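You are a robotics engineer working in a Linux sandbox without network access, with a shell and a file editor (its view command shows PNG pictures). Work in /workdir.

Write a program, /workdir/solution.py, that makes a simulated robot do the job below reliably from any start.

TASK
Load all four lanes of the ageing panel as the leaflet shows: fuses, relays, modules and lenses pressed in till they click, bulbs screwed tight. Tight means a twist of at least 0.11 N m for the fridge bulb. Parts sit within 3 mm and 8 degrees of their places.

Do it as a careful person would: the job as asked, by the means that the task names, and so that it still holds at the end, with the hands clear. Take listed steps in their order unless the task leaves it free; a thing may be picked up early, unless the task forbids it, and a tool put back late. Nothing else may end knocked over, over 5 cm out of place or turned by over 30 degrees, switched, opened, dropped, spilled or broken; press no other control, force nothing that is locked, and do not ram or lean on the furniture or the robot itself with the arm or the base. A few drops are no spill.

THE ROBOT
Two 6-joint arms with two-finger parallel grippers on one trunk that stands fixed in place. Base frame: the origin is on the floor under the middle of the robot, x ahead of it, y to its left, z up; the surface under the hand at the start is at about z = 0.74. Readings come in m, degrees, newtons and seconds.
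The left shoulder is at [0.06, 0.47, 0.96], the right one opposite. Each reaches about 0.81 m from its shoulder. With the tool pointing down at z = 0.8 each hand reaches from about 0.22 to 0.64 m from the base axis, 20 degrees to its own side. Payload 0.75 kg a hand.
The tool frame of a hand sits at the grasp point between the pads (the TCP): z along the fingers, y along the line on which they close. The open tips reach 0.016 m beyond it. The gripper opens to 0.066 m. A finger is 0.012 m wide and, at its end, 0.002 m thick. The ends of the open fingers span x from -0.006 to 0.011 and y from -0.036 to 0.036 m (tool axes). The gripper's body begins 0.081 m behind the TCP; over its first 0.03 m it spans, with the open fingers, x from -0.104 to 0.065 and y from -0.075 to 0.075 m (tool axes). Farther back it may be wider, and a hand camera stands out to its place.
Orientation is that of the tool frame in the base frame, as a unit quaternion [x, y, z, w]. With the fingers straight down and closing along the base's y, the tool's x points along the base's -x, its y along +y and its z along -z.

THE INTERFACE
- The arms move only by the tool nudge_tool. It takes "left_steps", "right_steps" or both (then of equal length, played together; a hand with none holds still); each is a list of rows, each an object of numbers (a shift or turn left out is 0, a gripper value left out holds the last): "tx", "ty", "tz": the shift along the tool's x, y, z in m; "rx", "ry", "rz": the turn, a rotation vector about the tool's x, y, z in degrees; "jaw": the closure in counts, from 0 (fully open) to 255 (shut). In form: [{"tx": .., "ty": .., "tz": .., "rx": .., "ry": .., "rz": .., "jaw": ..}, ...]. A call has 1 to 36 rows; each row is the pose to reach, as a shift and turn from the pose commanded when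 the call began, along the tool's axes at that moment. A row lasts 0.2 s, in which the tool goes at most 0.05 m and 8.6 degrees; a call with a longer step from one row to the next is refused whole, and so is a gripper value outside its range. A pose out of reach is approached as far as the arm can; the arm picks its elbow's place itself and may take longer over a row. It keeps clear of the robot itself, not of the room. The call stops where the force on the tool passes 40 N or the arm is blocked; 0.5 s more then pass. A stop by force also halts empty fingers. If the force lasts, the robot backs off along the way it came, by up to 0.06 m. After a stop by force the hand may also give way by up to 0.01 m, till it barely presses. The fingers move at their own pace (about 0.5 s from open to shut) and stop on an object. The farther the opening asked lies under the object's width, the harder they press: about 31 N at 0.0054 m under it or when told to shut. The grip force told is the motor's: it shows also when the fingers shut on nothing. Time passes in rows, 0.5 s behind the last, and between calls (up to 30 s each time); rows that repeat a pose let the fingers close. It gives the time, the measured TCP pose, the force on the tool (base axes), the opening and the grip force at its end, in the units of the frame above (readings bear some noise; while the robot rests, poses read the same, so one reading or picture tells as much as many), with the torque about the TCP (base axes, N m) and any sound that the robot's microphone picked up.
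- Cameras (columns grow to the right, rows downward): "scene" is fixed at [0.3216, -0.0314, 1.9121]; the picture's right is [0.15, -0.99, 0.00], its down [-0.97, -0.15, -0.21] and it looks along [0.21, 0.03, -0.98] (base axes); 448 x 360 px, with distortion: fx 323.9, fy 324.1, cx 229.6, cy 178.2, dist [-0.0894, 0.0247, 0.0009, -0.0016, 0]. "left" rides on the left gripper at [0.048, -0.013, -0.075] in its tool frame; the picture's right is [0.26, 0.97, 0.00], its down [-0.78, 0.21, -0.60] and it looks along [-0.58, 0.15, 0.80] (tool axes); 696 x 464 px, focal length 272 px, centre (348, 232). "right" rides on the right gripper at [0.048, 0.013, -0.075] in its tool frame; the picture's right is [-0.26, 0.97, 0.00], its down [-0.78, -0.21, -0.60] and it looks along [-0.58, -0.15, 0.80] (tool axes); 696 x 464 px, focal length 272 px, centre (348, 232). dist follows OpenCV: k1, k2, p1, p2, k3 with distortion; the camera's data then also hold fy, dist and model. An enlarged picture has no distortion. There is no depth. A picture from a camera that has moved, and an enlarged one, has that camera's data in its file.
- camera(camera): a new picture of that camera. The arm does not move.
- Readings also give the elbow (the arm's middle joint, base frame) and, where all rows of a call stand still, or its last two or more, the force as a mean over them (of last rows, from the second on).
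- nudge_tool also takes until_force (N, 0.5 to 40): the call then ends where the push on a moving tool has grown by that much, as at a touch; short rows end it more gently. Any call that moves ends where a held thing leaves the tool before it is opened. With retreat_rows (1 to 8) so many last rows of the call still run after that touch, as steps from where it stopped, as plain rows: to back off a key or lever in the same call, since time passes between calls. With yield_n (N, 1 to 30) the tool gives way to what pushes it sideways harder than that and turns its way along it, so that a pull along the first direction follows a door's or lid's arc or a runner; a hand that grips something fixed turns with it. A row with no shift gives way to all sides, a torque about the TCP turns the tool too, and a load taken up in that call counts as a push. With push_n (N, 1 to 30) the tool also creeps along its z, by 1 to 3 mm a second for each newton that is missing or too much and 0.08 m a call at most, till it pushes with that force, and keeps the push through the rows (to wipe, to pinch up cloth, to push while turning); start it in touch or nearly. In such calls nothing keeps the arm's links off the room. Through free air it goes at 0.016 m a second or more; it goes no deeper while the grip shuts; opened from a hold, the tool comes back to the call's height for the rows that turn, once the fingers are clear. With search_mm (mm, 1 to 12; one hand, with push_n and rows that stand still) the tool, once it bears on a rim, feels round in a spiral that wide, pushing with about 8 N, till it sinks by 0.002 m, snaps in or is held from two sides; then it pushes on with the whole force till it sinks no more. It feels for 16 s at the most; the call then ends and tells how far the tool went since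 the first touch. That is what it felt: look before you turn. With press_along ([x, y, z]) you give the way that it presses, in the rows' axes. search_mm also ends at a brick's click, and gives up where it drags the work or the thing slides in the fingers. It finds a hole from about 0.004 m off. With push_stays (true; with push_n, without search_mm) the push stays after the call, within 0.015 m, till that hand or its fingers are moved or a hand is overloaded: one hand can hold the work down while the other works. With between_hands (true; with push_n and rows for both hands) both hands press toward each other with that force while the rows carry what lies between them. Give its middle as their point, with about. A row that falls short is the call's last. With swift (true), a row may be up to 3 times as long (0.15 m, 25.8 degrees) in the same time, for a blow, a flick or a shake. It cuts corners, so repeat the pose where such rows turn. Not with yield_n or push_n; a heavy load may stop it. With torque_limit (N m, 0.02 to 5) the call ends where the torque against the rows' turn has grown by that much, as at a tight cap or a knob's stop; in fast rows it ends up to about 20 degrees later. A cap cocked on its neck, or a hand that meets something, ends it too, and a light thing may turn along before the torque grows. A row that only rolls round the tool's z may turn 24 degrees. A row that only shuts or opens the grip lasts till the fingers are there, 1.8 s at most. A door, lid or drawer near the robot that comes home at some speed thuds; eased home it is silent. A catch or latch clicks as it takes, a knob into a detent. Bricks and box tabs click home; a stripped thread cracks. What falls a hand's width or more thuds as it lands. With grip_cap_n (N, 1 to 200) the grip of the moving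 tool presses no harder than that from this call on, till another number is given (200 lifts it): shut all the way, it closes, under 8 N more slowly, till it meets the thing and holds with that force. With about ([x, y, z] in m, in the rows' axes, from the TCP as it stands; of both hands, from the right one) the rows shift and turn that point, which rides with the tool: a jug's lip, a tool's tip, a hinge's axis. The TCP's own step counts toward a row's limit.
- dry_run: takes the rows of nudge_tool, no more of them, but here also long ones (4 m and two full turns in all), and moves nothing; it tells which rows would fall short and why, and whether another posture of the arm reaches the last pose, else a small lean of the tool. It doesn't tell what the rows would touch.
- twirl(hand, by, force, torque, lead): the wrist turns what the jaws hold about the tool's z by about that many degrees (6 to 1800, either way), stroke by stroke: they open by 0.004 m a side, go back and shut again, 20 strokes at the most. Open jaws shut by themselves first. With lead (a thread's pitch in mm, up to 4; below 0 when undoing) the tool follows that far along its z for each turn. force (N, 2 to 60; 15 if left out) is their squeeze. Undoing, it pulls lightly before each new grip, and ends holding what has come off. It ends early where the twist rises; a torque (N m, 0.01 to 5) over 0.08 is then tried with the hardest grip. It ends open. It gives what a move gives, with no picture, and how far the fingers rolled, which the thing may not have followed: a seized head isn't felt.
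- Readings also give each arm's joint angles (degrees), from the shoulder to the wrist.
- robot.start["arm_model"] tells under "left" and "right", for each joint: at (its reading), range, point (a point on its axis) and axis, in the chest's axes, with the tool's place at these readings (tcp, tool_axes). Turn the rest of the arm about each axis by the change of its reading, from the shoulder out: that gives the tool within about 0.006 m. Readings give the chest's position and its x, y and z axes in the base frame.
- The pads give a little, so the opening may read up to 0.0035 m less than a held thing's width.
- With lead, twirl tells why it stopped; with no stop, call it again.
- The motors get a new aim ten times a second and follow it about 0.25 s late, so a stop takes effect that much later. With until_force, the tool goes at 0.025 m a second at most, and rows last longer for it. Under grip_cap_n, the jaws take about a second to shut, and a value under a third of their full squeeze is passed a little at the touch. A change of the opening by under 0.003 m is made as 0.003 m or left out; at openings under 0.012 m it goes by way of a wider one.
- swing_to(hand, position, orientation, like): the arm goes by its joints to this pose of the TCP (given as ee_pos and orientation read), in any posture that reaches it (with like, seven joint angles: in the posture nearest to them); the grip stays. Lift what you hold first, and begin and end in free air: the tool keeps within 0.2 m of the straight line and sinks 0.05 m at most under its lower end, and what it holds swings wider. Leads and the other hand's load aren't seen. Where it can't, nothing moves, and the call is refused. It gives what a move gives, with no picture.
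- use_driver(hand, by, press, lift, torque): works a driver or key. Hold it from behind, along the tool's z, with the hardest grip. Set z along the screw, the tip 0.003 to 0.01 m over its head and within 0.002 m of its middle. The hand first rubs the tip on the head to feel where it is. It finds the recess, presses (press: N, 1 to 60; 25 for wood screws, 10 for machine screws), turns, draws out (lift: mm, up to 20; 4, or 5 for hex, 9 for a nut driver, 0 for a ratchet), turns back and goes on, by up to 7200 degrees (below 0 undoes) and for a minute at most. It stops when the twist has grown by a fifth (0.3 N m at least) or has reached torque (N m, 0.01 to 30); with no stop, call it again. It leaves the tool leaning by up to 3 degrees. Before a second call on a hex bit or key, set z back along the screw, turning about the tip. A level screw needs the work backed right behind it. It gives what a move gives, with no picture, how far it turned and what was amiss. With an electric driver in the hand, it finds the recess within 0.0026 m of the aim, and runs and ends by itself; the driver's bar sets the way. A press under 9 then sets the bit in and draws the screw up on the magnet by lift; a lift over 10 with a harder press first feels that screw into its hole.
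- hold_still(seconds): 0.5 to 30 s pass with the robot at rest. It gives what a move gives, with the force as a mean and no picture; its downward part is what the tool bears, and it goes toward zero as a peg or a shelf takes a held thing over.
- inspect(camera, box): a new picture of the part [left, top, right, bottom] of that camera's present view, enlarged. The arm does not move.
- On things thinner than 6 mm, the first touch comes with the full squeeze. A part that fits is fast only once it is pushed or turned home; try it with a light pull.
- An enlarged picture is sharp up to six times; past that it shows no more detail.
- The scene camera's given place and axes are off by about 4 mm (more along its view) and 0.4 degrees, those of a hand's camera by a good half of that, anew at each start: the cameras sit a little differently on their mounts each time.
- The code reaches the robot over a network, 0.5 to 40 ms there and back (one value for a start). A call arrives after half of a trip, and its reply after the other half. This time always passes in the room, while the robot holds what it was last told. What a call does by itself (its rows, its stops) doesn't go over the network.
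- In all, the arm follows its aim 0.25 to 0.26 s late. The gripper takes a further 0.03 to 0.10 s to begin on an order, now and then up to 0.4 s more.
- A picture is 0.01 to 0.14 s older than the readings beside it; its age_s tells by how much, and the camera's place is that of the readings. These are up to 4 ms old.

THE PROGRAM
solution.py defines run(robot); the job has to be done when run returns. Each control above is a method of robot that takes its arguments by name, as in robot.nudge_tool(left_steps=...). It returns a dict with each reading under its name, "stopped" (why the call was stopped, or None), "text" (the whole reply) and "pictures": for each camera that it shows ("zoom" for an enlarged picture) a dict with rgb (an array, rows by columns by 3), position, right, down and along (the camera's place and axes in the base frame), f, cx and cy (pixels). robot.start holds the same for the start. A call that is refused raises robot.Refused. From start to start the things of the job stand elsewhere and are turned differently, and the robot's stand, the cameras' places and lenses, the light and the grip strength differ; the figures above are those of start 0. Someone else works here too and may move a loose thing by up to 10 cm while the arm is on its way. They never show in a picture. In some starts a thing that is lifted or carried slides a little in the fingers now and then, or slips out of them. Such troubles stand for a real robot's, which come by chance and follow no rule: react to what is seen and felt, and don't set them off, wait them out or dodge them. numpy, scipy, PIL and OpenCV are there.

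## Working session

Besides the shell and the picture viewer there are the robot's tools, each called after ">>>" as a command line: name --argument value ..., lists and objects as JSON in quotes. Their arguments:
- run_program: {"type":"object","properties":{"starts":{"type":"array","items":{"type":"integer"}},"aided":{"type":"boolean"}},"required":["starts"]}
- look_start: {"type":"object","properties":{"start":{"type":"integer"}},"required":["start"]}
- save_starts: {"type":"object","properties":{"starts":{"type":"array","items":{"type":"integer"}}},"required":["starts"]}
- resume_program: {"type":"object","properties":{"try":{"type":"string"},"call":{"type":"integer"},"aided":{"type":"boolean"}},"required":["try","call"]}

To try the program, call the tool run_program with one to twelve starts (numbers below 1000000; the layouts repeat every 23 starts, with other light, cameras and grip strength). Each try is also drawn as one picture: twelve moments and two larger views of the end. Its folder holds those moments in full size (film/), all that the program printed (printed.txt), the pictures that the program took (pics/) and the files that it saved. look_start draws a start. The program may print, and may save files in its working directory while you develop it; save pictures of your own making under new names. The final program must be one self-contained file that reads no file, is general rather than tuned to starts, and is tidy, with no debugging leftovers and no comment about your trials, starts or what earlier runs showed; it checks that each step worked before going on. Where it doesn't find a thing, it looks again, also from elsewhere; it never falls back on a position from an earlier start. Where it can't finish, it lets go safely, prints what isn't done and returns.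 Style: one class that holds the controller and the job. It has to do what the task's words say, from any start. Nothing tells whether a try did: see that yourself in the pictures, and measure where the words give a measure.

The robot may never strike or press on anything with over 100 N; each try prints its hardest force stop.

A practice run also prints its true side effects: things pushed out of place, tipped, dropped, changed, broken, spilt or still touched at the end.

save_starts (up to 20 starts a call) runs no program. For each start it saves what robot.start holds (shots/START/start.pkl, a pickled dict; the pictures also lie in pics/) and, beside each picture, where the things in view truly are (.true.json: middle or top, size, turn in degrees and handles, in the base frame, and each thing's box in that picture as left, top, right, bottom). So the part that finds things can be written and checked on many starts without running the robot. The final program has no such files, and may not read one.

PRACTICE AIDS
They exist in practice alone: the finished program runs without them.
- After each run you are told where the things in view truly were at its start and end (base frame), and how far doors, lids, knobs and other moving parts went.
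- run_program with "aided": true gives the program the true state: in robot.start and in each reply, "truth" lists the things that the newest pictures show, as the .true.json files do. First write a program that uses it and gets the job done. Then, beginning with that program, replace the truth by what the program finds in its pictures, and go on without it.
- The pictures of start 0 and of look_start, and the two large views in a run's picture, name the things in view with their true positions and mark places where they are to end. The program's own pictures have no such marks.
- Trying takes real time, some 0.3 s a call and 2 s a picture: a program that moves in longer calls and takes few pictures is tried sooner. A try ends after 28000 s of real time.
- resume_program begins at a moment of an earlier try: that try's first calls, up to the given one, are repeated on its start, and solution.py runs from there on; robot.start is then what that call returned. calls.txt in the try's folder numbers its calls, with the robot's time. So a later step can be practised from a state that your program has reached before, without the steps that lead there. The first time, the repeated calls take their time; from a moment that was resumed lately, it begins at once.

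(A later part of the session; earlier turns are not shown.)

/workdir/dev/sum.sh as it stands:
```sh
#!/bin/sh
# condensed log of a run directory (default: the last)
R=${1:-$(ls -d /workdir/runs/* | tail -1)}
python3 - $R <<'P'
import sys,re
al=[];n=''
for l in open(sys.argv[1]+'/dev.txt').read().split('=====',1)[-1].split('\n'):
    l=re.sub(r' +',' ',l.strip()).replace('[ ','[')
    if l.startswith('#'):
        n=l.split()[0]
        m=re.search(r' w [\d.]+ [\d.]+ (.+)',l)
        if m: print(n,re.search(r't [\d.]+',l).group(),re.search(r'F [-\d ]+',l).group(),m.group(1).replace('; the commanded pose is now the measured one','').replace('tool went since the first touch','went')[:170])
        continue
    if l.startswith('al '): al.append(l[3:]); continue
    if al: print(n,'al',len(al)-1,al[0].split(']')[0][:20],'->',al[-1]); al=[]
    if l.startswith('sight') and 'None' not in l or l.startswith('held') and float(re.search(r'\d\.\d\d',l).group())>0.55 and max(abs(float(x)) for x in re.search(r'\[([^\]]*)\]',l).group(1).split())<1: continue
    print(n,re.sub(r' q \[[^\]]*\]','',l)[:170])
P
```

>>> run_program --starts '[0]' --aided true

```text
start 0: the program ran to its end; ended at 175 s after 127 calls; force stops 0; side effects: age fuse3 is still touched; picture: runs/025_start0/film.png
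truly, at the start (base frame, m): banded fuse middle [0.544, 0.303, 0.753], turned 12.0 degrees; banded fuse middle [0.556, 0.247, 0.753], turned 12.0 degrees; banded fuse middle [0.567, 0.192, 0.753], turned 12.0 degrees; banded fuse middle [0.579, 0.133, 0.753], turned 12.0 degrees; blue relay middle [0.349, 0.263, 0.758], turned -117.0 degrees; black relay middle [0.361, 0.069, 0.758], turned -86.0 degrees; black relay middle [0.352, 0.02, 0.758], turned -123.0 degrees; blue relay middle [0.471, 0.199, 0.758], turned -109.0 degrees; chip module middle [0.446, -0.334, 0.746], turned -121.0 degrees; chip module middle [0.511, -0.371, 0.746], turned -100.0 degrees; chip module middle [0.393, -0.405, 0.746], turned -88.0 degrees; chip module middle [0.421, -0.515, 0.746], turned -80.0 degrees; clear lens middle [0.584, -0.338, 0.751], turned -86.0 degrees; orange lens middle [0.683, -0.37, 0.751], turned -106.0 degrees; clear lens middle [0.587, -0.444, 0.751], turned -91.0 degrees; orange lens middle [0.662, -0.528, 0.751], turned -76.0 degrees
truly, at the end (base frame, m): banded fuse middle [0.544, 0.304, 0.753], turned 12.0 degrees; banded fuse middle [0.556, 0.247, 0.753], turned 12.0 degrees; banded fuse middle [0.52, 0.005, 0.789], turned -90.0 degrees; blue relay middle [0.349, 0.263, 0.758], turned -117.0 degrees; black relay middle [0.361, 0.069, 0.758], turned -86.0 degrees; black relay middle [0.352, 0.02, 0.758], turned -123.0 degrees; chip module middle [0.446, -0.334, 0.746], turned -121.0 degrees; chip module middle [0.511, -0.371, 0.746], turned -100.0 degrees; chip module middle [0.393, -0.405, 0.746], turned -88.0 degrees; chip module middle [0.421, -0.515, 0.746], turned -80.0 degrees; clear lens middle [0.584, -0.338, 0.751], turned -86.0 degrees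; orange lens middle [0.683, -0.37, 0.751], turned -106.0 degrees; clear lens middle [0.587, -0.444, 0.751], turned -91.0 degrees; orange lens middle [0.662, -0.528, 0.751], turned -76.0 degrees; fridge bulb middle [0.667, 0.33, 0.776], turned -95.0 degrees; fridge bulb middle [0.662, 0.272, 0.776], turned -95.0 degrees
failed fuse 2
```

```bash
cd /workdir; dev/sum.sh
```

```text
 fuse 2
 PLAN fuse left cost 13.8 from [0.576 0.131 0.753] yaw 12 lean 40 to 0 [0.518 0.003 0.778] yaw -90 lean 40
#60 find fuse 0.79 0.42 [1.17 -0.77 0.44 -0. 0. 0.19] at [577.5 130.4 753.7] [([0.579, 0.133, 0.753], 12.0, 9)]
#65 al 2 [-0.7 0.96 -4.45 0.2 -> [1.32 -0.97 0.29 -0.19 -0.38 0.24]
#76 al 5 [-2.72 0.77 -4.8 0.2 -> [-0.15 0.4 -0.57 -0.41 0.17 0. ]
#76 off [-0.16 2.89 5.81 0.28 0.05 -0.41]
#87 al 6 [0.59 -0.47 0.99 0.0 -> [0.23 -0.67 0.09 0.07 0.11 0.04]
#87 off [-0.14 0.23 6.03 0.68 0.41 -0.41]
#100 al 8 [-1.73 0.63 -3.11 0. -> [-0.05 -1.03 0.14 -0.11 -0.46 0.08]
#100 off [-0.19 3.23 5.66 0.58 0.43 -0.42]
#106 al 1 [0.33 0.74 -0.24 0.2 -> [0.24 -0.15 0.03 -0.1 0.09 -0.03]
#106 off [-0.25 1.46 5.9 0.69 0.69 -0.51]
#119 al 8 [-1.66 0.58 -4.98 0. -> [-0.3 2.31 -1.4 0.3 -0.02 -0.34]
#119 off [-0.18 2.6 6.24 0.8 0.32 -0.17]
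#125 al 1 [-0.28 1.41 -3.26 0. -> [-0.12 0.35 -0.6 0.04 0.25 -0.18]
#125 off [-0.09 3.4 6. 0.32 0.82 -0.46]
#127 
```

```bash
cd /workdir; ls; ls dev src runs | head -120; wc -l src/*; cat mk.sh
```

```text
__pycache__
dev
mk.sh
pics
runs
shots
solution.py
src
start0
v
dev:
ba.py
ba2.py
ba3.py
ba4.py
bear.py
cal1.py
col1.py
det1.py
det2.py
e1.py
e10.py
e11.py
e12.py
e13.py
e14.py
e15.py
e16.py
e2.py
e3.py
e4.py
e5.py
e6.py
e7.py
e8.py
e9.py
embed.py
exp_base.py
fp.pkl
k1.py
k2.py
kin.py
lib.py
mont.py
old.py
parts1.py
parts2.py
pl1.py
pm.py
pp.pkl
rv.py
srv1.py
srv2.py
srv3.py
srv4.py
srv5.py
sum.sh
t1.py
t10.py
t2.py
t3.py
t4.py
t5.py
t6.py
t7.py
t8.py
t9.py
views.pkl
views2.pkl
views3.pkl
vis.py

runs:
002_start1
004_start0
005_start1
005_start10
005_start11
005_start12
005_start2
005_start3
005_start4
005_start5
005_start6
005_start7
005_start8
005_start9
006_start0
007_start0
008_start0
008_start10
008_start5
009_start0
009_start5
010_start0
011_start0
012_start0
013_start0
014_start0
015_start0
016_start0
016_start5
017_start0
018_start0
019_start0
020_start0
021_start101
021_start102
021_start103
021_start104
021_start105
021_start106
021_start32
021_start37
022_start0
023_start0
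024_start0
025_start0

src:
a_geo.py
b_vis.py
c_parts.py
d_core.py
e_job.py
x_dev.py
  142 src/a_geo.py
  249 src/b_vis.py
  264 src/c_parts.py
  296 src/d_core.py
  278 src/e_job.py
   63 src/x_dev.py
 1292 total
#!/bin/sh
cd /workdir; cat src/a_geo.py src/b_vis.py $(ls src/c_*.py 2>/dev/null) src/d_core.py $(ls src/e_*.py 2>/dev/null) src/x_dev.py > dev/lib.py; cat dev/lib.py "$@" > solution.py; python3 -m py_compile solution.py
```

```bash
cd /workdir; cat src/a_geo.py src/b_vis.py
```

```text
"""Loads the four lanes of the ageing panel: fuses, relays, modules, lenses and bulbs."""
from types import SimpleNamespace as Record

import cv2
import numpy as np
from scipy.spatial import ConvexHull
from scipy.spatial.transform import Rotation

MM = 1e-3
DEG = np.pi / 180
UP = np.array([0.0, 0.0, 1.0])
TABLE_Z = 0.74


# ---------------------------------------------------------------- poses

def rx(a):
    c, s = np.cos(a), np.sin(a)
    return np.array([[1, 0, 0], [0, c, -s], [0, s, c]])


def ry(a):
    c, s = np.cos(a), np.sin(a)
    return np.array([[c, 0, s], [0, 1, 0], [-s, 0, c]])


def rz(a):
    c, s = np.cos(a), np.sin(a)
    return np.array([[c, -s, 0], [s, c, 0], [0, 0, 1]])


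def rotm(v):
    return Rotation.from_rotvec(v).as_matrix()


def rotvec(R):
    return Rotation.from_matrix(R).as_rotvec()


def pose(R=np.eye(3), p=(0, 0, 0)):
    T = np.eye(4)
    T[:3, :3], T[:3, 3] = R, p
    return T


def inv(T):
    return pose(T[:3, :3].T, -T[:3, :3].T @ T[:3, 3])


def apply(T, points):
    return np.asarray(points) @ T[:3, :3].T + T[:3, 3]


def shifted(T, shift):
    return pose(T[:3, :3], T[:3, 3] + shift)


def exp6(d):
    return pose(rotm(d[3:]), d[:3])


def log6(T):
    return np.r_[T[:3, 3], rotvec(T[:3, :3])]


def adjoint(T):
    R = T[:3, :3]
    return np.block([[R, np.cross(T[:3, 3], R.T).T], [np.zeros((3, 3)), R]])


def between(A, B, step, turn):
    """Poses from A (left out) to B, at most so far and so much turned from one to the next."""
    shift, spin = B[:3, 3] - A[:3, 3], rotvec(B[:3, :3] @ A[:3, :3].T)
    n = int(max(np.linalg.norm(shift) / step, np.linalg.norm(spin) / turn)) + 1
    return [pose(rotm(spin * t) @ A[:3, :3], A[:3, 3] + shift * t) for t in np.arange(1, n + 1) / n]


def mm_deg(shift, turn):
    return np.r_[np.broadcast_to(shift, 3) * MM, np.broadcast_to(turn, 3) * DEG]


def tool(p, yaw=0.0, lean=0.0):
    """A hand's pose: fingers down, leaning ahead by so many degrees, then turned about the vertical."""
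    return pose(rz(yaw * DEG) @ ry(-lean * DEG) @ np.diag([-1.0, 1, -1]), p)


# ---------------------------------------------------------------- arms

SIDE = {"left": -1.0, "right": 1.0}
SHOULDER = {hand: np.array([0.06, -0.47 * side, 0.96]) for hand, side in SIDE.items()}
UPPER_ARM, CRANK, FOREARM, HAND = np.hypot(0.3, 0.05955), np.arctan2(0.05955, 0.3), 0.3, 0.1997
JOINT_LOW = np.array([-175, -104, 2, -175, -105, -175]) * DEG
JOINT_HIGH = np.array([175, 70, 178, 175, 126, 175]) * DEG
FRICTION = np.array([0.12, 0.85, 0.42, 0.22, 0.22, 0.2]) * DEG
STIFFNESS = np.array([70.0, 265, 270, 25, 100, 10])
MOUNT = {"left": exp6([0.048, -0.013, -0.0753, -0.544, -0.417, 1.264]),
         "right": exp6([0.048, 0.013, -0.0753, -0.449, -0.5815, 1.7595])}
JAW_SPAN = 0.0661


def chain(hand, q):
    """The tool's pose at these joint angles, with each joint's axis and a point on it."""
    side, shoulder = SIDE[hand], SHOULDER[hand]
    waist = rz(side * q[0])
    elbow = shoulder + UPPER_ARM * (waist @ ry(q[1] + CRANK))[:, 2]
    forearm = waist @ ry(q[1] + q[2]) @ rz(side * q[3])
    wrist = elbow + FOREARM * forearm[:, 2]
    R = forearm @ ry(q[4]) @ rz(side * q[5])
    axes = [side * UP, waist[:, 1], waist[:, 1], side * forearm[:, 2], forearm[:, 1], side * R[:, 2]]
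    return pose(R, wrist + HAND * R[:, 2]), np.array(axes), np.array([shoulder, shoulder, elbow, wrist, wrist, wrist])


def fk(hand, q):
    return chain(hand, q)[0]


def jacobian(hand, q, point):
    """How a point that rides with the tool shifts, and how the tool turns, with each joint."""
    _, axes, origins = chain(hand, q)
    return np.vstack([np.cross(axes, point - origins).T, axes.T])


def ik(hand, T):
    """Joint angles for a pose of the tool, elbow up; None beyond the arm's length."""
    side = SIDE[hand]
    d = T[:3, 3] - HAND * T[:3, 2] - SHOULDER[hand]
    cos = (d @ d - UPPER_ARM ** 2 - FOREARM ** 2) / (2 * UPPER_ARM * FOREARM)
    if abs(cos) > 1:
        return None
    bend, bearing = np.arccos(cos), np.arctan2(d[1], d[0])
    lift = np.arctan2(np.hypot(d[0], d[1]), d[2]) - np.arctan2(FOREARM * np.sin(bend), UPPER_ARM + FOREARM * cos)
    M = (rz(bearing) @ ry(lift + bend)).T @ T[:3, :3]
    return np.array([side * bearing, lift - CRANK, bend + CRANK, side * np.arctan2(M[1, 2], M[0, 2]),
                     np.arccos(np.clip(M[2, 2], -1, 1)), side * np.arctan2(M[2, 1], -M[2, 0])])


def sag(hand, q):
    """How far the joints hang below their aims under the arm's weight."""
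    T = fk(hand, q)
    reach = np.linalg.norm((T[:3, 3] - HAND / 2 * T[:3, 2] - SHOULDER[hand])[:2])
    return np.array([0, 1.1 + 3.1 * (reach - 0.5), 0.5, 0, 0, 0]) * DEG


# ---------------------------------------------------------------- shapes, in mm

def solid(corners, top, side=None):
    """A convex body from its corners, with the colours that it shows facing up and facing sideways."""
    V = np.array(corners, float) * MM
    hull = ConvexHull(V)
    planes, face = np.unique(hull.equations.round(6) + 0.0, axis=0, return_inverse=True)
    edges = [(*np.delete(triangle, k), face[i], face[j]) for i, triangle in enumerate(hull.simplices)
             for k, j in enumerate(hull.neighbors[i]) if i < j and face[i] != face[j]]
    middle = (V.min(0) + V.max(0)) / 2
    return Record(V=V, planes=planes, edges=np.array(edges), middle=middle,
                  radius=np.linalg.norm(V - middle, axis=1).max(), top=np.array(top, float),
                  side=0.68 * np.array(top) if side is None else np.array(side, float))


def model(solids):
    """Solids gathered into one thing, with the ends of all edges and the planes that meet there."""
    ends = [np.vstack([s.V[s.edges[:, k]] for s in solids]) for k in (0, 1)]
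    faces = [np.vstack([s.planes[s.edges[:, k]] for s in solids]) for k in (2, 3)]
    return Record(solids=solids, ends=ends, faces=faces, sharp=(faces[0][:, :3] * faces[1][:, :3]).sum(1) < 0.8,
                  middle=np.array([s.middle for s in solids]), radius=np.array([s.radius for s in solids]))


def box(x, y, z):
    """The corners of a box; a single number for x or y is a half width."""
    x, y = (np.array([-v, v]) if np.isscalar(v) else v for v in (x, y))
    return np.array([(a, b, c) for a in x for b in y for c in np.atleast_1d(z)], float)


def lathe(rings, sides=24):
    a = np.arange(sides) * 2 * np.pi / sides
    return np.vstack([np.c_[r * np.cos(a), r * np.sin(a), np.full(sides, z)] for r, z in rings])


def wall(outer, thick, height, crown, chamfer, run):
    """A wall across x with a chamfer on its inner side."""
    profile = [(outer, 0), (outer, height), (outer - crown, height), (outer - thick, height - chamfer),
               (outer - thick, 0)]
    return np.array([(x, y, z) for x, z in profile for y in run])


def frame(half_x, half_y, thick, *profile):
    """The four walls of a socket."""
    across = wall(half_x, thick, *profile, (-half_y, half_y))
    along = wall(half_y, thick, *profile, (thick - half_x, half_x - thick))[:, [1, 0, 2]]
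    return [across, across * [-1, 1, 1], along, along * [1, -1, 1]]


LANES = (105, 35, -35, -105)
LAMP_X, RELAY_X, FUSE_X, MODULE_X = 77.04, 28.82, -13.12, -65.09


def panel_model():
    """The bare panel, about the middle of the board's top."""
    solids = [solid(box(103.14, 149.85, (-2.64, 0)), (160, 72, 62)),
              solid(np.vstack([box(106.9, 154.75, (-26, -6.4)), box(103.15, 151, -2.64)]),
                    (200, 200, 205), (125, 130, 135))]
    for y in LANES:
        lamp, relay, fuse, module = (np.array([x, y, 0]) for x in (LAMP_X, RELAY_X, FUSE_X, MODULE_X))
        solids += [solid(box(13.86, 21.97, (0, 1.98)) + lamp, (240, 236, 226)),
                   solid(lathe([(13.54, 1), (13.54, 21.08)]) + lamp, (252, 250, 246), (178, 170, 162)),
                   solid(lathe([(7.12, 20), (7.12, 21.1)]) + lamp, (85, 62, 22), (85, 62, 22)),
                   solid(box((-68.96, 80.75), (y - 31.08, y - 27.92), (-1, 0.05)), (200, 115, 60), (200, 115, 60))]
        solids += [solid(w + relay, (185, 190, 200)) for w in frame(14.54, 17.56, 3.1, 8.9, 1.8, 2.43)]
        solids += [solid(w + module, (250, 245, 228), (195, 180, 155))
                   for w in frame(24.71, 15.72, 2.29, 5.2, 1.63, 1.63)]
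        jaw = wall(10.39, 2.92, 13.76, 1.63, 2.8, (14.46, 23.55))
        for end in (1, -1):
            solids += [solid(w * [1, end, 1] + fuse, (205, 160, 60), (125, 55, 18))
                       for w in (jaw, jaw * [-1, 1, 1], box(7.47, (14.46, 23.55), (0, 3.78)))]
            solids.append(solid(box(5.73, (26.42, 29.11), (0, 8.46)) * [1, end, 1] + fuse, (68, 68, 72), (35, 30, 30)))
    return model(solids)


FINGER = [np.array(corners) for corners in (
    [(-0.7, -0.1, 15.2), (-0.7, 0.8, 15.2), (9, 0.4, 16.3), (9, 1.3, 16.3), (-20.8, 5.5, -40.2), (-20.8, 22.5, -40.2),
     (20.4, 8.2, -40.2), (20.4, 25.3, -40.2), (-26.5, 7.1, -55.7), (-26.5, 24.1, -55.7), (23.6, 10.4, -55.7),
     (23.6, 27.4, -55.7)],
    [(-14, 7.9, -55.7), (-14, 24.9, -55.7), (-14, 9.8, -71.1), (-14, 26.9, -71.1), (20.2, 8.1, -39.1),
     (20.2, 25.1, -39.1), (29.6, 10, -49.3), (29.6, 27, -49.3), (29.6, 11.4, -60.8), (29.6, 28.4, -60.8),
     (14.2, 11.7, -71.1), (14.2, 28.7, -71.1)])]
TIP = np.array([4.2, 0, 15.7]) * MM


def finger_model(opening):
    """Both fingers in the tool's frame."""
    return model([solid((corners + [0, opening / 2 / MM, 0]) * [1, side, 1], (38, 40, 40), (38, 40, 40))
                  for side in (1, -1) for corners in FINGER])


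# ---------------------------------------------------------------- laying shapes on pictures

TABLE_COLOUR = np.array([143.0, 174, 154])
TONE_AXES = np.array([[0.2, 0.2, 0.2], [0.7, -0.7, 0], [0.4, 0.4, -0.8]])


def tone(rgb):
    """Lightness and two hues on a log scale, so that light and colour cast only shift them."""
    return (np.log(rgb + 12.0) @ TONE_AXES.T).astype(np.float32)


def project(view, points):
    return points[..., :2] / np.maximum(points[..., 2:], 1e-3) * view.f + view.centre


def rays_of(view, uv):
    return np.c_[(uv - view.centre) / view.f, np.ones(len(uv))]


def lookup(image, uv):
    flat = uv.reshape(-1, uv.shape[-2], 2).astype(np.float32)
    found = cv2.remap(image, flat, None, cv2.INTER_LINEAR, borderMode=cv2.BORDER_REPLICATE)
    return found.reshape(*uv.shape[:-1], -1)


def cast(view, uv, things):
    """Depth and colour at these pixels of things given as (model, pose in the camera's frame)."""
    rays = rays_of(view, uv)
    unit = rays / np.linalg.norm(rays, axis=1)[:, None]
    depth, colour = np.full(len(rays), np.inf), np.tile(TABLE_COLOUR, (len(rays), 1))
    for shape, T in things:
        R, eye, middles = T[:3, :3], inv(T)[:3, 3], apply(T, shape.middle)
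        outside = (middles ** 2).sum(1) - shape.radius ** 2
        near = middles @ unit.T > np.where(outside > 0, np.sqrt(np.abs(outside)), -np.inf)[:, None]
        for i in np.flatnonzero(near.any(1)):
            body, k = shape.solids[i], np.flatnonzero(near[i])
            normals = body.planes[:, :3] @ R.T
            slope = rays[k] @ normals.T
            slope[np.abs(slope) < 1e-12] = 1e-12
            t = -(body.planes[:, :3] @ eye + body.planes[:, 3]) / slope
            entries = np.where(slope < 0, t, -np.inf)
            face, entry = entries.argmax(1), entries.max(1)
            hit = (entry < np.where(slope > 0, t, np.inf).min(1)) & (entry > 0) & (entry < depth[k])
            depth[k[hit]] = entry[hit]
            upward = np.clip(normals[face[hit]] @ view.T[2, :3], 0, 1)
            colour[k[hit]] = body.side + upward[:, None] * (body.top - body.side)
    return depth, colour


def outline(view, shape, T, others, spacing=3.0, gap=1.3, most=900):
    """Points on a model's visible edges, with the step of tone to be expected across each."""
    eye = np.r_[inv(T)[:3, 3], 1]
    front = [planes @ eye > 0 for planes in shape.faces]
    shown = (front[0] != front[1]) | (front[0] & shape.sharp)
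    A, B = (apply(T, end[shown]) for end in shape.ends)
    rough = np.linalg.norm(A - B, axis=1) / np.maximum((A[:, 2] + B[:, 2]) / 2, 0.05) * view.f
    exact = np.linalg.norm(project(view, A) - project(view, B), axis=1)
    length = np.minimum(np.where(np.minimum(A[:, 2], B[:, 2]) > 0.02, exact, rough), 3000)
    stops = np.cumsum(length)
    at = np.arange(spacing / 2, stops[-1], spacing)
    k = np.searchsorted(stops, at)
    P = B[k] + ((stops[k] - at) / length[k])[:, None] * (A - B)[k]
    uv = project(view, P)
    keep = np.flatnonzero((P[:, 2] > 0.02) & ((uv > 3) & (uv < view.size - 4)).all(1))
    keep = keep[::1 + len(keep) // (4 * most)]
    k, P, uv = k[keep], P[keep], uv[keep]
    normal = (project(view, P + 1e-3 * (B - A)[k]) - uv)[:, ::-1] * [1, -1]
    normal /= np.linalg.norm(normal, axis=1)[:, None] + 1e-12
    depth, colour = cast(view, np.vstack([uv, uv + gap * normal, uv - gap * normal]), [(shape, T), *others])
    _, plus, minus = tone(colour).reshape(3, -1, 3)
    size = np.linalg.norm(plus - minus, axis=1)
    keep = np.flatnonzero((depth[:len(P)] > P[:, 2] - 0.15 * MM) & (size > 0.13))
    if len(keep) > most:
        keep = keep[np.linspace(0, len(keep) - 1, most).astype(int)]
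    return Record(P=P[keep], uv=uv[keep], normal=normal[keep], size=size[keep],
                  step=(plus - minus)[keep] / size[keep, None])


def agreement(seen, edge):
    """How well steps of tone in the picture agree with the expected ones, from 0 to 1."""
    along = np.maximum((seen * edge.step).sum(-1), 0)
    cos = along / (np.linalg.norm(seen, axis=-1) + 1e-6)
    return cos * cos * along / (along + 0.05 + 0.15 * edge.size)


def edge_marks(view, edge, reach):
    """For each point of an outline the likeliest offsets of its edge in the picture, and their weights."""
    offsets = np.arange(-reach - 2, reach + 3.0)
    line, tangent = edge.uv + offsets[:, None, None] * edge.normal, edge.normal[:, ::-1] * [1, -1]
    rgb = sum(lookup(view.rgb, line + k * tangent) for k in (-1.2, 0, 1.2)) / 3
    tones, slope = tone(rgb), np.linalg.norm(rgb[2:] - rgb[:-2], axis=-1)
    before, here, after = slope[:-2], slope[1:-1], slope[2:]
    weight = agreement(tones[4:] - tones[:-4], edge) * ((here > before) & (here >= after))
    weight *= np.clip(here / (0.03 * rgb[2:-2].mean(-1) + 2) - 1, 0, 1)
    at = offsets[2:-2, None] + 0.5 * (before - after) / np.minimum(before - 2 * here + after, -1e-6)
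    best = np.argsort(-weight, axis=0)[:4]
    return np.take_along_axis(at, best, 0).T, np.take_along_axis(weight, best, 0).T


def edge_jacobian(view, edge):
    """How far each point of an outline moves across its edge as the thing shifts and turns."""
    across = np.c_[edge.normal, -(edge.normal * edge.P[:, :2]).sum(1) / edge.P[:, 2]] * view.f / edge.P[:, 2:]
    return np.c_[across, np.cross(edge.P, across)]


def spread_at(T, shift, turn):
    """Ways in which a pose may be off, by so many mm and degrees along and about the axes of frame T."""
    size = mm_deg(shift, turn)
    return (adjoint(T) * size)[:, size > 0]


def search(view, shape, guess, spread, others, blurs=(5, 3, 1.8)):
    """The mix of the spread's columns under which the outline agrees best with the blurred picture."""
    rng, n = np.random.default_rng(0), spread.shape[1]
    best, mixes = np.zeros(n), rng.normal(size=(1500, n)) * 1.2
    mixes[0] = 0
    for blur in blurs:
        shift = exp6(spread @ best)
        edge = outline(view, shape, shift @ guess, others, spacing=4, gap=max(1.3, blur / 2), most=260)
        if len(edge.P) < 10:
            break
        image = tone(cv2.GaussianBlur(view.rgb, (0, 0), blur))
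        points = apply(inv(shift), edge.P).astype(np.float32)
        J = edge_jacobian(view, edge) @ spread
        scatter = np.linalg.cholesky(np.linalg.inv(J.T @ J / len(J) / (0.5 * blur) ** 2 + 6 * np.eye(n)))
        for _ in range(3):
            moves = (mixes @ spread.T).astype(np.float32)
            uv = project(view, points @ rotm(-moves[:, 3:]).astype(np.float32) + moves[:, None, :3])
            seen = lookup(image, uv + blur * edge.normal) - lookup(image, uv - blur * edge.normal)
            elite = mixes[np.argsort(0.002 * (mixes ** 2).sum(1) - agreement(seen, edge).mean(1))[:24]]
            best = elite[0]
            one, other = elite[rng.integers(24, size=(2, 400))]
            mixes = np.vstack([elite, elite[(24 * rng.random(400) ** 2).astype(int)]
                               + 0.4 * (one - other) * rng.random((400, 1))
                               + rng.normal(size=(400, n)) @ scatter.T / np.sqrt(n / 2)])
    return best


def fit(view, shape, guess, spread, others=(), wide=True):
    """Lays a model on a picture: its pose in the camera's frame and the share of its edges that were found."""
    n = spread.shape[1]
    mix = search(view, shape, guess, spread, others) if wide else np.zeros(n)
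    for reach in (8, 4, 3):
        edge = outline(view, shape, exp6(spread @ mix) @ guess, others)
        if len(edge.P) < 12:
            return Record(T=guess, share=0.0, count=0, info=np.zeros((6, 6)), edge=edge)
        at, weight = edge_marks(view, edge, reach)
        J6 = edge_jacobian(view, edge)
        J, change = J6 @ spread, np.zeros(n)
        for width in np.geomspace(reach / 2, max(0.6, reach / 6), 8):
            w = weight * np.exp(-0.5 * ((at - (J @ change)[:, None]) / width) ** 2)
            w *= min(1.0, 60 / len(J)) / (0.6 * width) ** 2 / (w.sum(1, keepdims=True) + 0.15)
            change = np.linalg.solve(J.T @ (J * w.sum(1)[:, None]) + np.eye(n), J.T @ (w * at).sum(1) - mix)
        mix = mix + change
    edge.hit = (weight * (np.abs(at - (J @ change)[:, None]) < 1.2)).max(1) > 0.25
    return Record(T=exp6(spread @ mix) @ guess, share=edge.hit.mean(), count=int(edge.hit.sum()),
                  info=J6.T @ (J6 * w.sum(1)[:, None]), edge=edge)
```

```bash
cd /workdir; cat src/c_parts.py
```

```text
# ---------------------------------------------------------------- the parts, about their middles and turned as when seated

def bevelled(x, y, low, high, bevel):
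    inner = (low + bevel, high - bevel)
    return np.vstack([box(x, y - bevel, inner), box(x - bevel, y, inner), box(x - bevel, y - bevel, (low, high))])


def fuse_model():
    def barrel(rings):
        return lathe(rings)[:, [0, 2, 1]]
    cap = barrel([(6.9, 15.18), (6.9, 24.5), (5.9, 25.5)])
    return model([solid(barrel([(6.79, -15.18), (6.79, 15.18)]), (252, 246, 240), (190, 180, 150)),
                  solid(barrel([(6.85, -3.14), (6.85, 3.14)]), (215, 90, 82), (165, 65, 42)),
                  *(solid(cap * [1, end, 1], (182, 182, 180), (124, 134, 115)) for end in (1, -1))])


def relay_model(top, side):
    return model([solid(box(10.8, 13.8, (-18, -12.5)), (215, 205, 185), (155, 148, 126)),
                  solid(box(10.7, 13.7, (-12.5, 17.6)), top, side)])


def module_model():
    return model([solid(bevelled(22, 13.03, -6.5, 6.5, 1), (238, 237, 234), (195, 197, 191)),
                  solid(box(18.9, 10, (5.5, 6.65)), (62, 126, 80), (62, 126, 80)),
                  *(solid(box(3.3, 3.3, (6.5, 8.3)) + [x, 0, 0], (238, 221, 88), (170, 170, 65))
                    for x in (-11.9, 0, 11.9))])


def lens_model(top, side):
    return model([solid(box(26.6, 17.85, (-11.3, 11.3)), top, side)])


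def bulb_model():
    dome = [(12.7 * np.cos(a), 18.5 + 12.9 * np.sin(a)) for a in np.array([0, 20, 40, 60, 78]) * DEG]
    return model([solid(lathe([(12.7, 3.6), *dome]), (245, 242, 226), (219, 213, 185)),
                  solid(lathe([(6.5, -13.3), (12.7, -6.6), (12.7, 3.6)]), (225, 225, 218), (207, 208, 201)),
                  solid(lathe([(4, -31), (6.8, -27), (6.8, -13.3)]), (140, 140, 140), (127, 128, 131))])


FUSE_RACK = model([solid(box(30, 19, (-13.3, -7)), (250, 212, 50), (200, 165, 30))])
BULB_RACK = model([solid(box(19, 32, (-36, -31)), (165, 165, 175), (120, 124, 128)),
                   solid(lathe([(12.1, -31), (12.1, -17.3)]), (160, 160, 168), (118, 124, 126)),
                   solid(lathe([(8, -18), (8, -17.25)]), (60, 60, 60), (60, 60, 60))])


def rest(R, height, rack=None):
    """A way in which a part may lie, with the height of its middle over the table."""
    return Record(R=R, height=height * MM, rack=rack)


def box_rests(x, y, z):
    return [rest(np.eye(3), z), rest(ry(np.pi / 2), x), rest(rx(np.pi / 2), y), rest(rx(np.pi), z)]


def grasp(point, yaw, lean):
    """The tool's pose with its fingertips at a point."""
    T = tool((0, 0, 0), yaw, lean)
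    return shifted(T, point - T[:3, :3] @ TIP)


def part_kind(name, shape, half, rests, marks, grip, yaws, turns, seat, rim, perch):
    """half: half its size. marks: colours that give it away, and the width of that patch. grip: the fingertips'
    height over its middle. yaws: from where it is taken. turns: at how many turns it looks the same. seat: x and z
    of its middle on the panel. rim, perch: how far over that it lies when it misses and before it clicks."""
    half = np.array(half) * MM
    grasps = np.array([grasp(grip * MM * UP, yaw, lean) for yaw in yaws for lean in range(-180, 180, 5)])
    return Record(name=name, shape=shape, half=half, rests=rests, marks=tone(np.array(marks[:-1], float)),
                  patch=marks[-1] * MM, grasps=grasps, widths=2 * np.abs(grasps[:, :3, 1]) @ half,
                  turns=[pose(rz(2 * np.pi * k / turns)) for k in range(turns)],
                  seat=np.array([seat[0], 0, seat[1]]) * MM, rim=rim * MM, perch=perch * MM)


def relay_kind(name, top, side):
    return part_kind(name, relay_model(top, side), (10.8, 13.8, 18), box_rests(11, 14, 18), (top, side, 18),
                     3, (0, 90, 180, 270), 1, (RELAY_X, 18), 8.9, 3)


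def lens_kind(name, top, side):
    return part_kind(name, lens_model(top, side), (26.6, 17.85, 11.3), box_rests(26.6, 17.9, 11.3), (top, side, 32),
                     2, (0, 90), 2, (MODULE_X, 11.3), 5.2, 3)


FUSE = part_kind("fuse", fuse_model(), (6.8, 25.5, 6.8), [rest(np.eye(3), 13.3, FUSE_RACK), rest(np.eye(3), 6.9)],
                 ((215, 90, 82), (165, 65, 42), 6), -1, (90,), 2, (FUSE_X, 10.7), 5.2, 2.5)
BLUE_RELAY = relay_kind("blue relay", (82, 126, 217), (49, 83, 138))
BLACK_RELAY = relay_kind("black relay", (69, 70, 70), (44, 51, 47))
MODULE = part_kind("module", module_model(), (22, 13, 6.5), box_rests(22, 13, 6.5),
                   ((62, 126, 80), (150, 180, 85), (225, 220, 95), 16), 2.5, (0, 90), 2, (MODULE_X, 6.5), 5.2, 2.5)
CLEAR_LENS = lens_kind("clear lens", (200, 203, 202), (160, 172, 164))
ORANGE_LENS = lens_kind("orange lens", (243, 165, 63), (176, 109, 39))
BULB = part_kind("bulb", bulb_model(), (12.7, 12.7, 31), [rest(np.eye(3), 36, BULB_RACK), rest(ry(np.pi / 2), 12.7)],
                 ((245, 242, 226), (219, 213, 185), 20), 11, (0,), 24, (LAMP_X, 35), 17, 6)
KINDS = (FUSE, BLUE_RELAY, BLACK_RELAY, MODULE, CLEAR_LENS, ORANGE_LENS, BULB)
LEAFLET = ([FUSE] * 4, [BLUE_RELAY, BLACK_RELAY, BLACK_RELAY, BLUE_RELAY], [MODULE] * 4,
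           [CLEAR_LENS, ORANGE_LENS] * 2, [BULB] * 4)


# ---------------------------------------------------------------- finding parts

TABLE_LOW, TABLE_HIGH = np.array([0.22, -0.72]), np.array([0.82, 0.5])


def on_level(view, uv, z):
    """Where the rays of these pixels meet a level plane."""
    rays = rays_of(view, uv) @ view.T[:3, :3].T
    return view.T[:3, 3] + rays * (z - view.T[2, 3]) / np.minimum(rays[:, 2:], -1e-3)


def over_table(points):
    return ((points[..., :2] > TABLE_LOW) & (points[..., :2] < TABLE_HIGH)).all(-1)


def grid(xs, ys):
    return np.stack(np.meshgrid(xs, ys), -1).reshape(-1, 2)


def balance(view):
    """The picture's tones, shifted so that the table has its usual colour."""
    tones = tone(cv2.GaussianBlur(view.rgb, (0, 0), 0.8))
    uv = grid(*(np.arange(0, n, 6) for n in view.size))
    seen = tones[uv[:, 1], uv[:, 0]][over_table(on_level(view, uv, TABLE_Z))] - tone(TABLE_COLOUR)
    shift = np.zeros(3, np.float32)
    for width in (0.22, 0.12, 0.06):
        near = seen[np.linalg.norm((seen - shift) * [0.35, 1, 1], axis=1) < width]
        if len(near) > 50:
            shift = np.median(near, axis=0)
    return tones - shift


def unlike(a, b):
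    """How unlike two tones are, from 0 to 1; shade counts for little."""
    d = ((a - b) * [0.55, 1, 1]) ** 2
    allowed = 0.055 + 0.2 * np.linalg.norm((b - tone(np.full(3, 170.0))) * [0.55, 1, 1], axis=-1)
    return d.sum(-1) / (d.sum(-1) + allowed ** 2)


def patches(view, kind):
    """Pixels in the middle of patches that have a kind's colours, the best first."""
    like = 1 - np.min([unlike(view.tones, mark) for mark in kind.marks], axis=0)
    width = kind.patch * view.f / (view.T[2, 3] - TABLE_Z) * abs(view.T[2, 2]) ** 0.5
    like = cv2.GaussianBlur(like.astype(np.float32), (0, 0), width / 3)
    side = 2 * int(width) + 1
    v, u = np.nonzero((like == cv2.dilate(like, np.ones((side, side)))) & (like > 0.38))
    return np.c_[u, v][np.argsort(-like[v, u])].astype(float)


def likeness(view, shape, T, others):
    """How much better the picture is explained with a thing at this pose than without it, up to 1."""
    uv = project(view, apply(T, np.vstack(shape.ends)))
    border = 0.15 * np.ptp(uv, axis=0).min()
    low, high = np.maximum(uv.min(0) - border, 0), np.minimum(uv.max(0) + border, view.size - 1)
    if (high - low < 4).any():
        return -1.0
    uv = grid(*np.linspace(low, high, 26).T)
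    depth, colour = cast(view, uv, [(shape, T)])
    behind, ground = cast(view, uv, others)
    shown, beside = depth < behind, np.isinf(depth) & np.isinf(behind)
    if shown.sum() < 0.4 * np.isfinite(depth).sum() + 10:
        return -1.0
    seen = lookup(view.tones, uv)
    gain = np.minimum(unlike(seen[shown], tone(ground[shown])), 0.8) - unlike(seen[shown], tone(colour[shown]))
    spill = unlike(seen[beside], np.median(seen[shown], axis=0)) < 0.5
    return float(gain.mean() / 0.8 - 0.8 * spill.sum() / (len(spill) + 20))


def in_camera(view, things):
    """Things given in the base frame, and the fingers, as a view's camera has them."""
    return [(shape, inv(view.T) @ T) for shape, T in things] + view.fingers


def lay_part(view, kind, T, spread, things, rack=None, wide=True):
    """Fits a part near a pose; the spread is given in the base frame."""
    into_camera, others = inv(view.T), in_camera(view, things)
    under = [] if rack is None else [(rack, into_camera @ T)]
    found = fit(view, kind.shape, into_camera @ T, adjoint(into_camera) @ spread, others + under, wide)
    found.like = likeness(view, kind.shape, found.T, others)
    found.score = found.share + found.like
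    if rack is not None:
        found.score += 0.3 * min(likeness(view, rack, found.T, [(kind.shape, found.T), *others]), 0.2)
    found.T, found.rack, found.kind = view.T @ found.T, rack, kind
    return found


def is_round(kind, T):
    """Whether turning about the vertical makes no difference to a part."""
    return kind is BULB and T[2, 2] > 0.9


def examine(view, kind, uv, rests, things):
    """The best fit of a part of this kind to a patch of the picture."""
    into_camera, fits = inv(view.T), []
    for way in rests:
        p = on_level(view, uv[None], TABLE_Z + way.height + 0.4 * min(way.height, kind.half.max()) * (kind is not FUSE))[0]
        p[2] = TABLE_Z + way.height
        yaws = [0] if is_round(kind, way.R) else np.arange(-90, 90 if way.R[2, 2] ** 2 > 0.5 else 270, 22.5)
        guesses = [pose(rz(yaw * DEG) @ way.R, p) for yaw in yaws]
        likes = np.array([likeness(view, kind.shape, into_camera @ T, view.fingers) for T in guesses])
        spread = spread_at(pose(p=p), (4, 4, 0), (0, 0, 12 * (len(yaws) > 1)))
        fits += [lay_part(view, kind, guesses[k], spread, things, way.rack) for k in np.argsort(-likes)[:2]
                 if likes[k] > -0.1]
    return max(fits, key=lambda found: found.score, default=None)


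# ---------------------------------------------------------------- room for the hand

MAP_LOW, MAP_SIZE = np.array([0.0, -0.85]), (1000, 1500)
ROBOT_PLATE = (model([solid(box((0, 220), 700, (0, 40)), (60, 60, 60))]), pose(p=TABLE_Z * UP))
HAND_BODY = [box((20, 67), 30, (-115, -78)), box(35, 76, (-115, -81)), box((-105, 0), 35, (-150, -105))]


def relief(things):
    """A map of heights in steps of a millimetre, each thing a little widened."""
    heights = np.full(MAP_SIZE[::-1], TABLE_Z, np.float32)
    bodies = [apply(T, body.V) for shape, T in [ROBOT_PLATE, *things] for body in shape.solids]
    for V in sorted(bodies, key=lambda V: V[:, 2].max()):
        corners = cv2.convexHull(np.round((V[:, :2] - MAP_LOW) / MM).astype(np.int32))
        cv2.fillConvexPoly(heights, corners, float(V[:, 2].max()))
    return cv2.dilate(heights, np.ones((3, 3)))


def height_at(heights, points):
    cell = np.clip((points[..., :2] - MAP_LOW) / MM + 0.5, 0, np.array(MAP_SIZE) - 1).astype(int)
    return heights[cell[..., 1], cell[..., 0]]


def skin(corners, spacing):
    """Points spread over the surface of a convex body."""
    points = []
    for A, B, C in corners[ConvexHull(corners).simplices]:
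        n = int(max(np.linalg.norm([A - B, B - C, C - A], axis=1)) / spacing) + 1
        points += [A + (i * (B - A) + j * (C - A)) / n for i in range(n + 1) for j in range(n + 1 - i)]
    points = np.array(points)
    spaced = points[np.unique(np.round(points / spacing), axis=0, return_index=True)[1]]
    return np.vstack([corners, spaced])


FINGER_SKIN = np.vstack([skin(FINGER[0], 5), skin(FINGER[1], 12)]) * MM
BODY_SKIN = np.vstack([skin(corners, 14) for corners in HAND_BODY]) * MM


def hand_points(*openings):
    """Points on the hand, in the tool's frame, with the fingers at these openings."""
    return np.vstack([BODY_SKIN, *((FINGER_SKIN + [0, opening / 2, 0]) * [1, side, 1]
                                   for opening in openings for side in (1, -1))])


def clearance(heights, points, T):
    """How far these points of the hand are over the things below; those far from the tips need more room."""
    placed = apply(T, points)
    return (placed[:, 2] - height_at(heights, placed) + 0.04 * np.minimum(points[:, 2], 0)).min()


def awkwardness(q):
    """How ill a posture suits fine work: near the arm's full length, a straight wrist or a joint's end."""
    if q is None or (q < JOINT_LOW + 4 * DEG).any() or (q > JOINT_HIGH - 4 * DEG).any():
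        return np.inf
    lift, bend, wrist = q[1] / DEG, (q[2] - CRANK) / DEG, q[4] / DEG
    if bend < 20 or wrist < 9:
        return np.inf
    excess = [(55 - bend) / 14, (bend - 130) / 12, (25 - wrist) / 9, (lift - 60) / 10,
              *(np.abs(q[[3, 5]]) / DEG - 100) / 35]
    return float((np.maximum(excess, 0) ** 2).sum())
```

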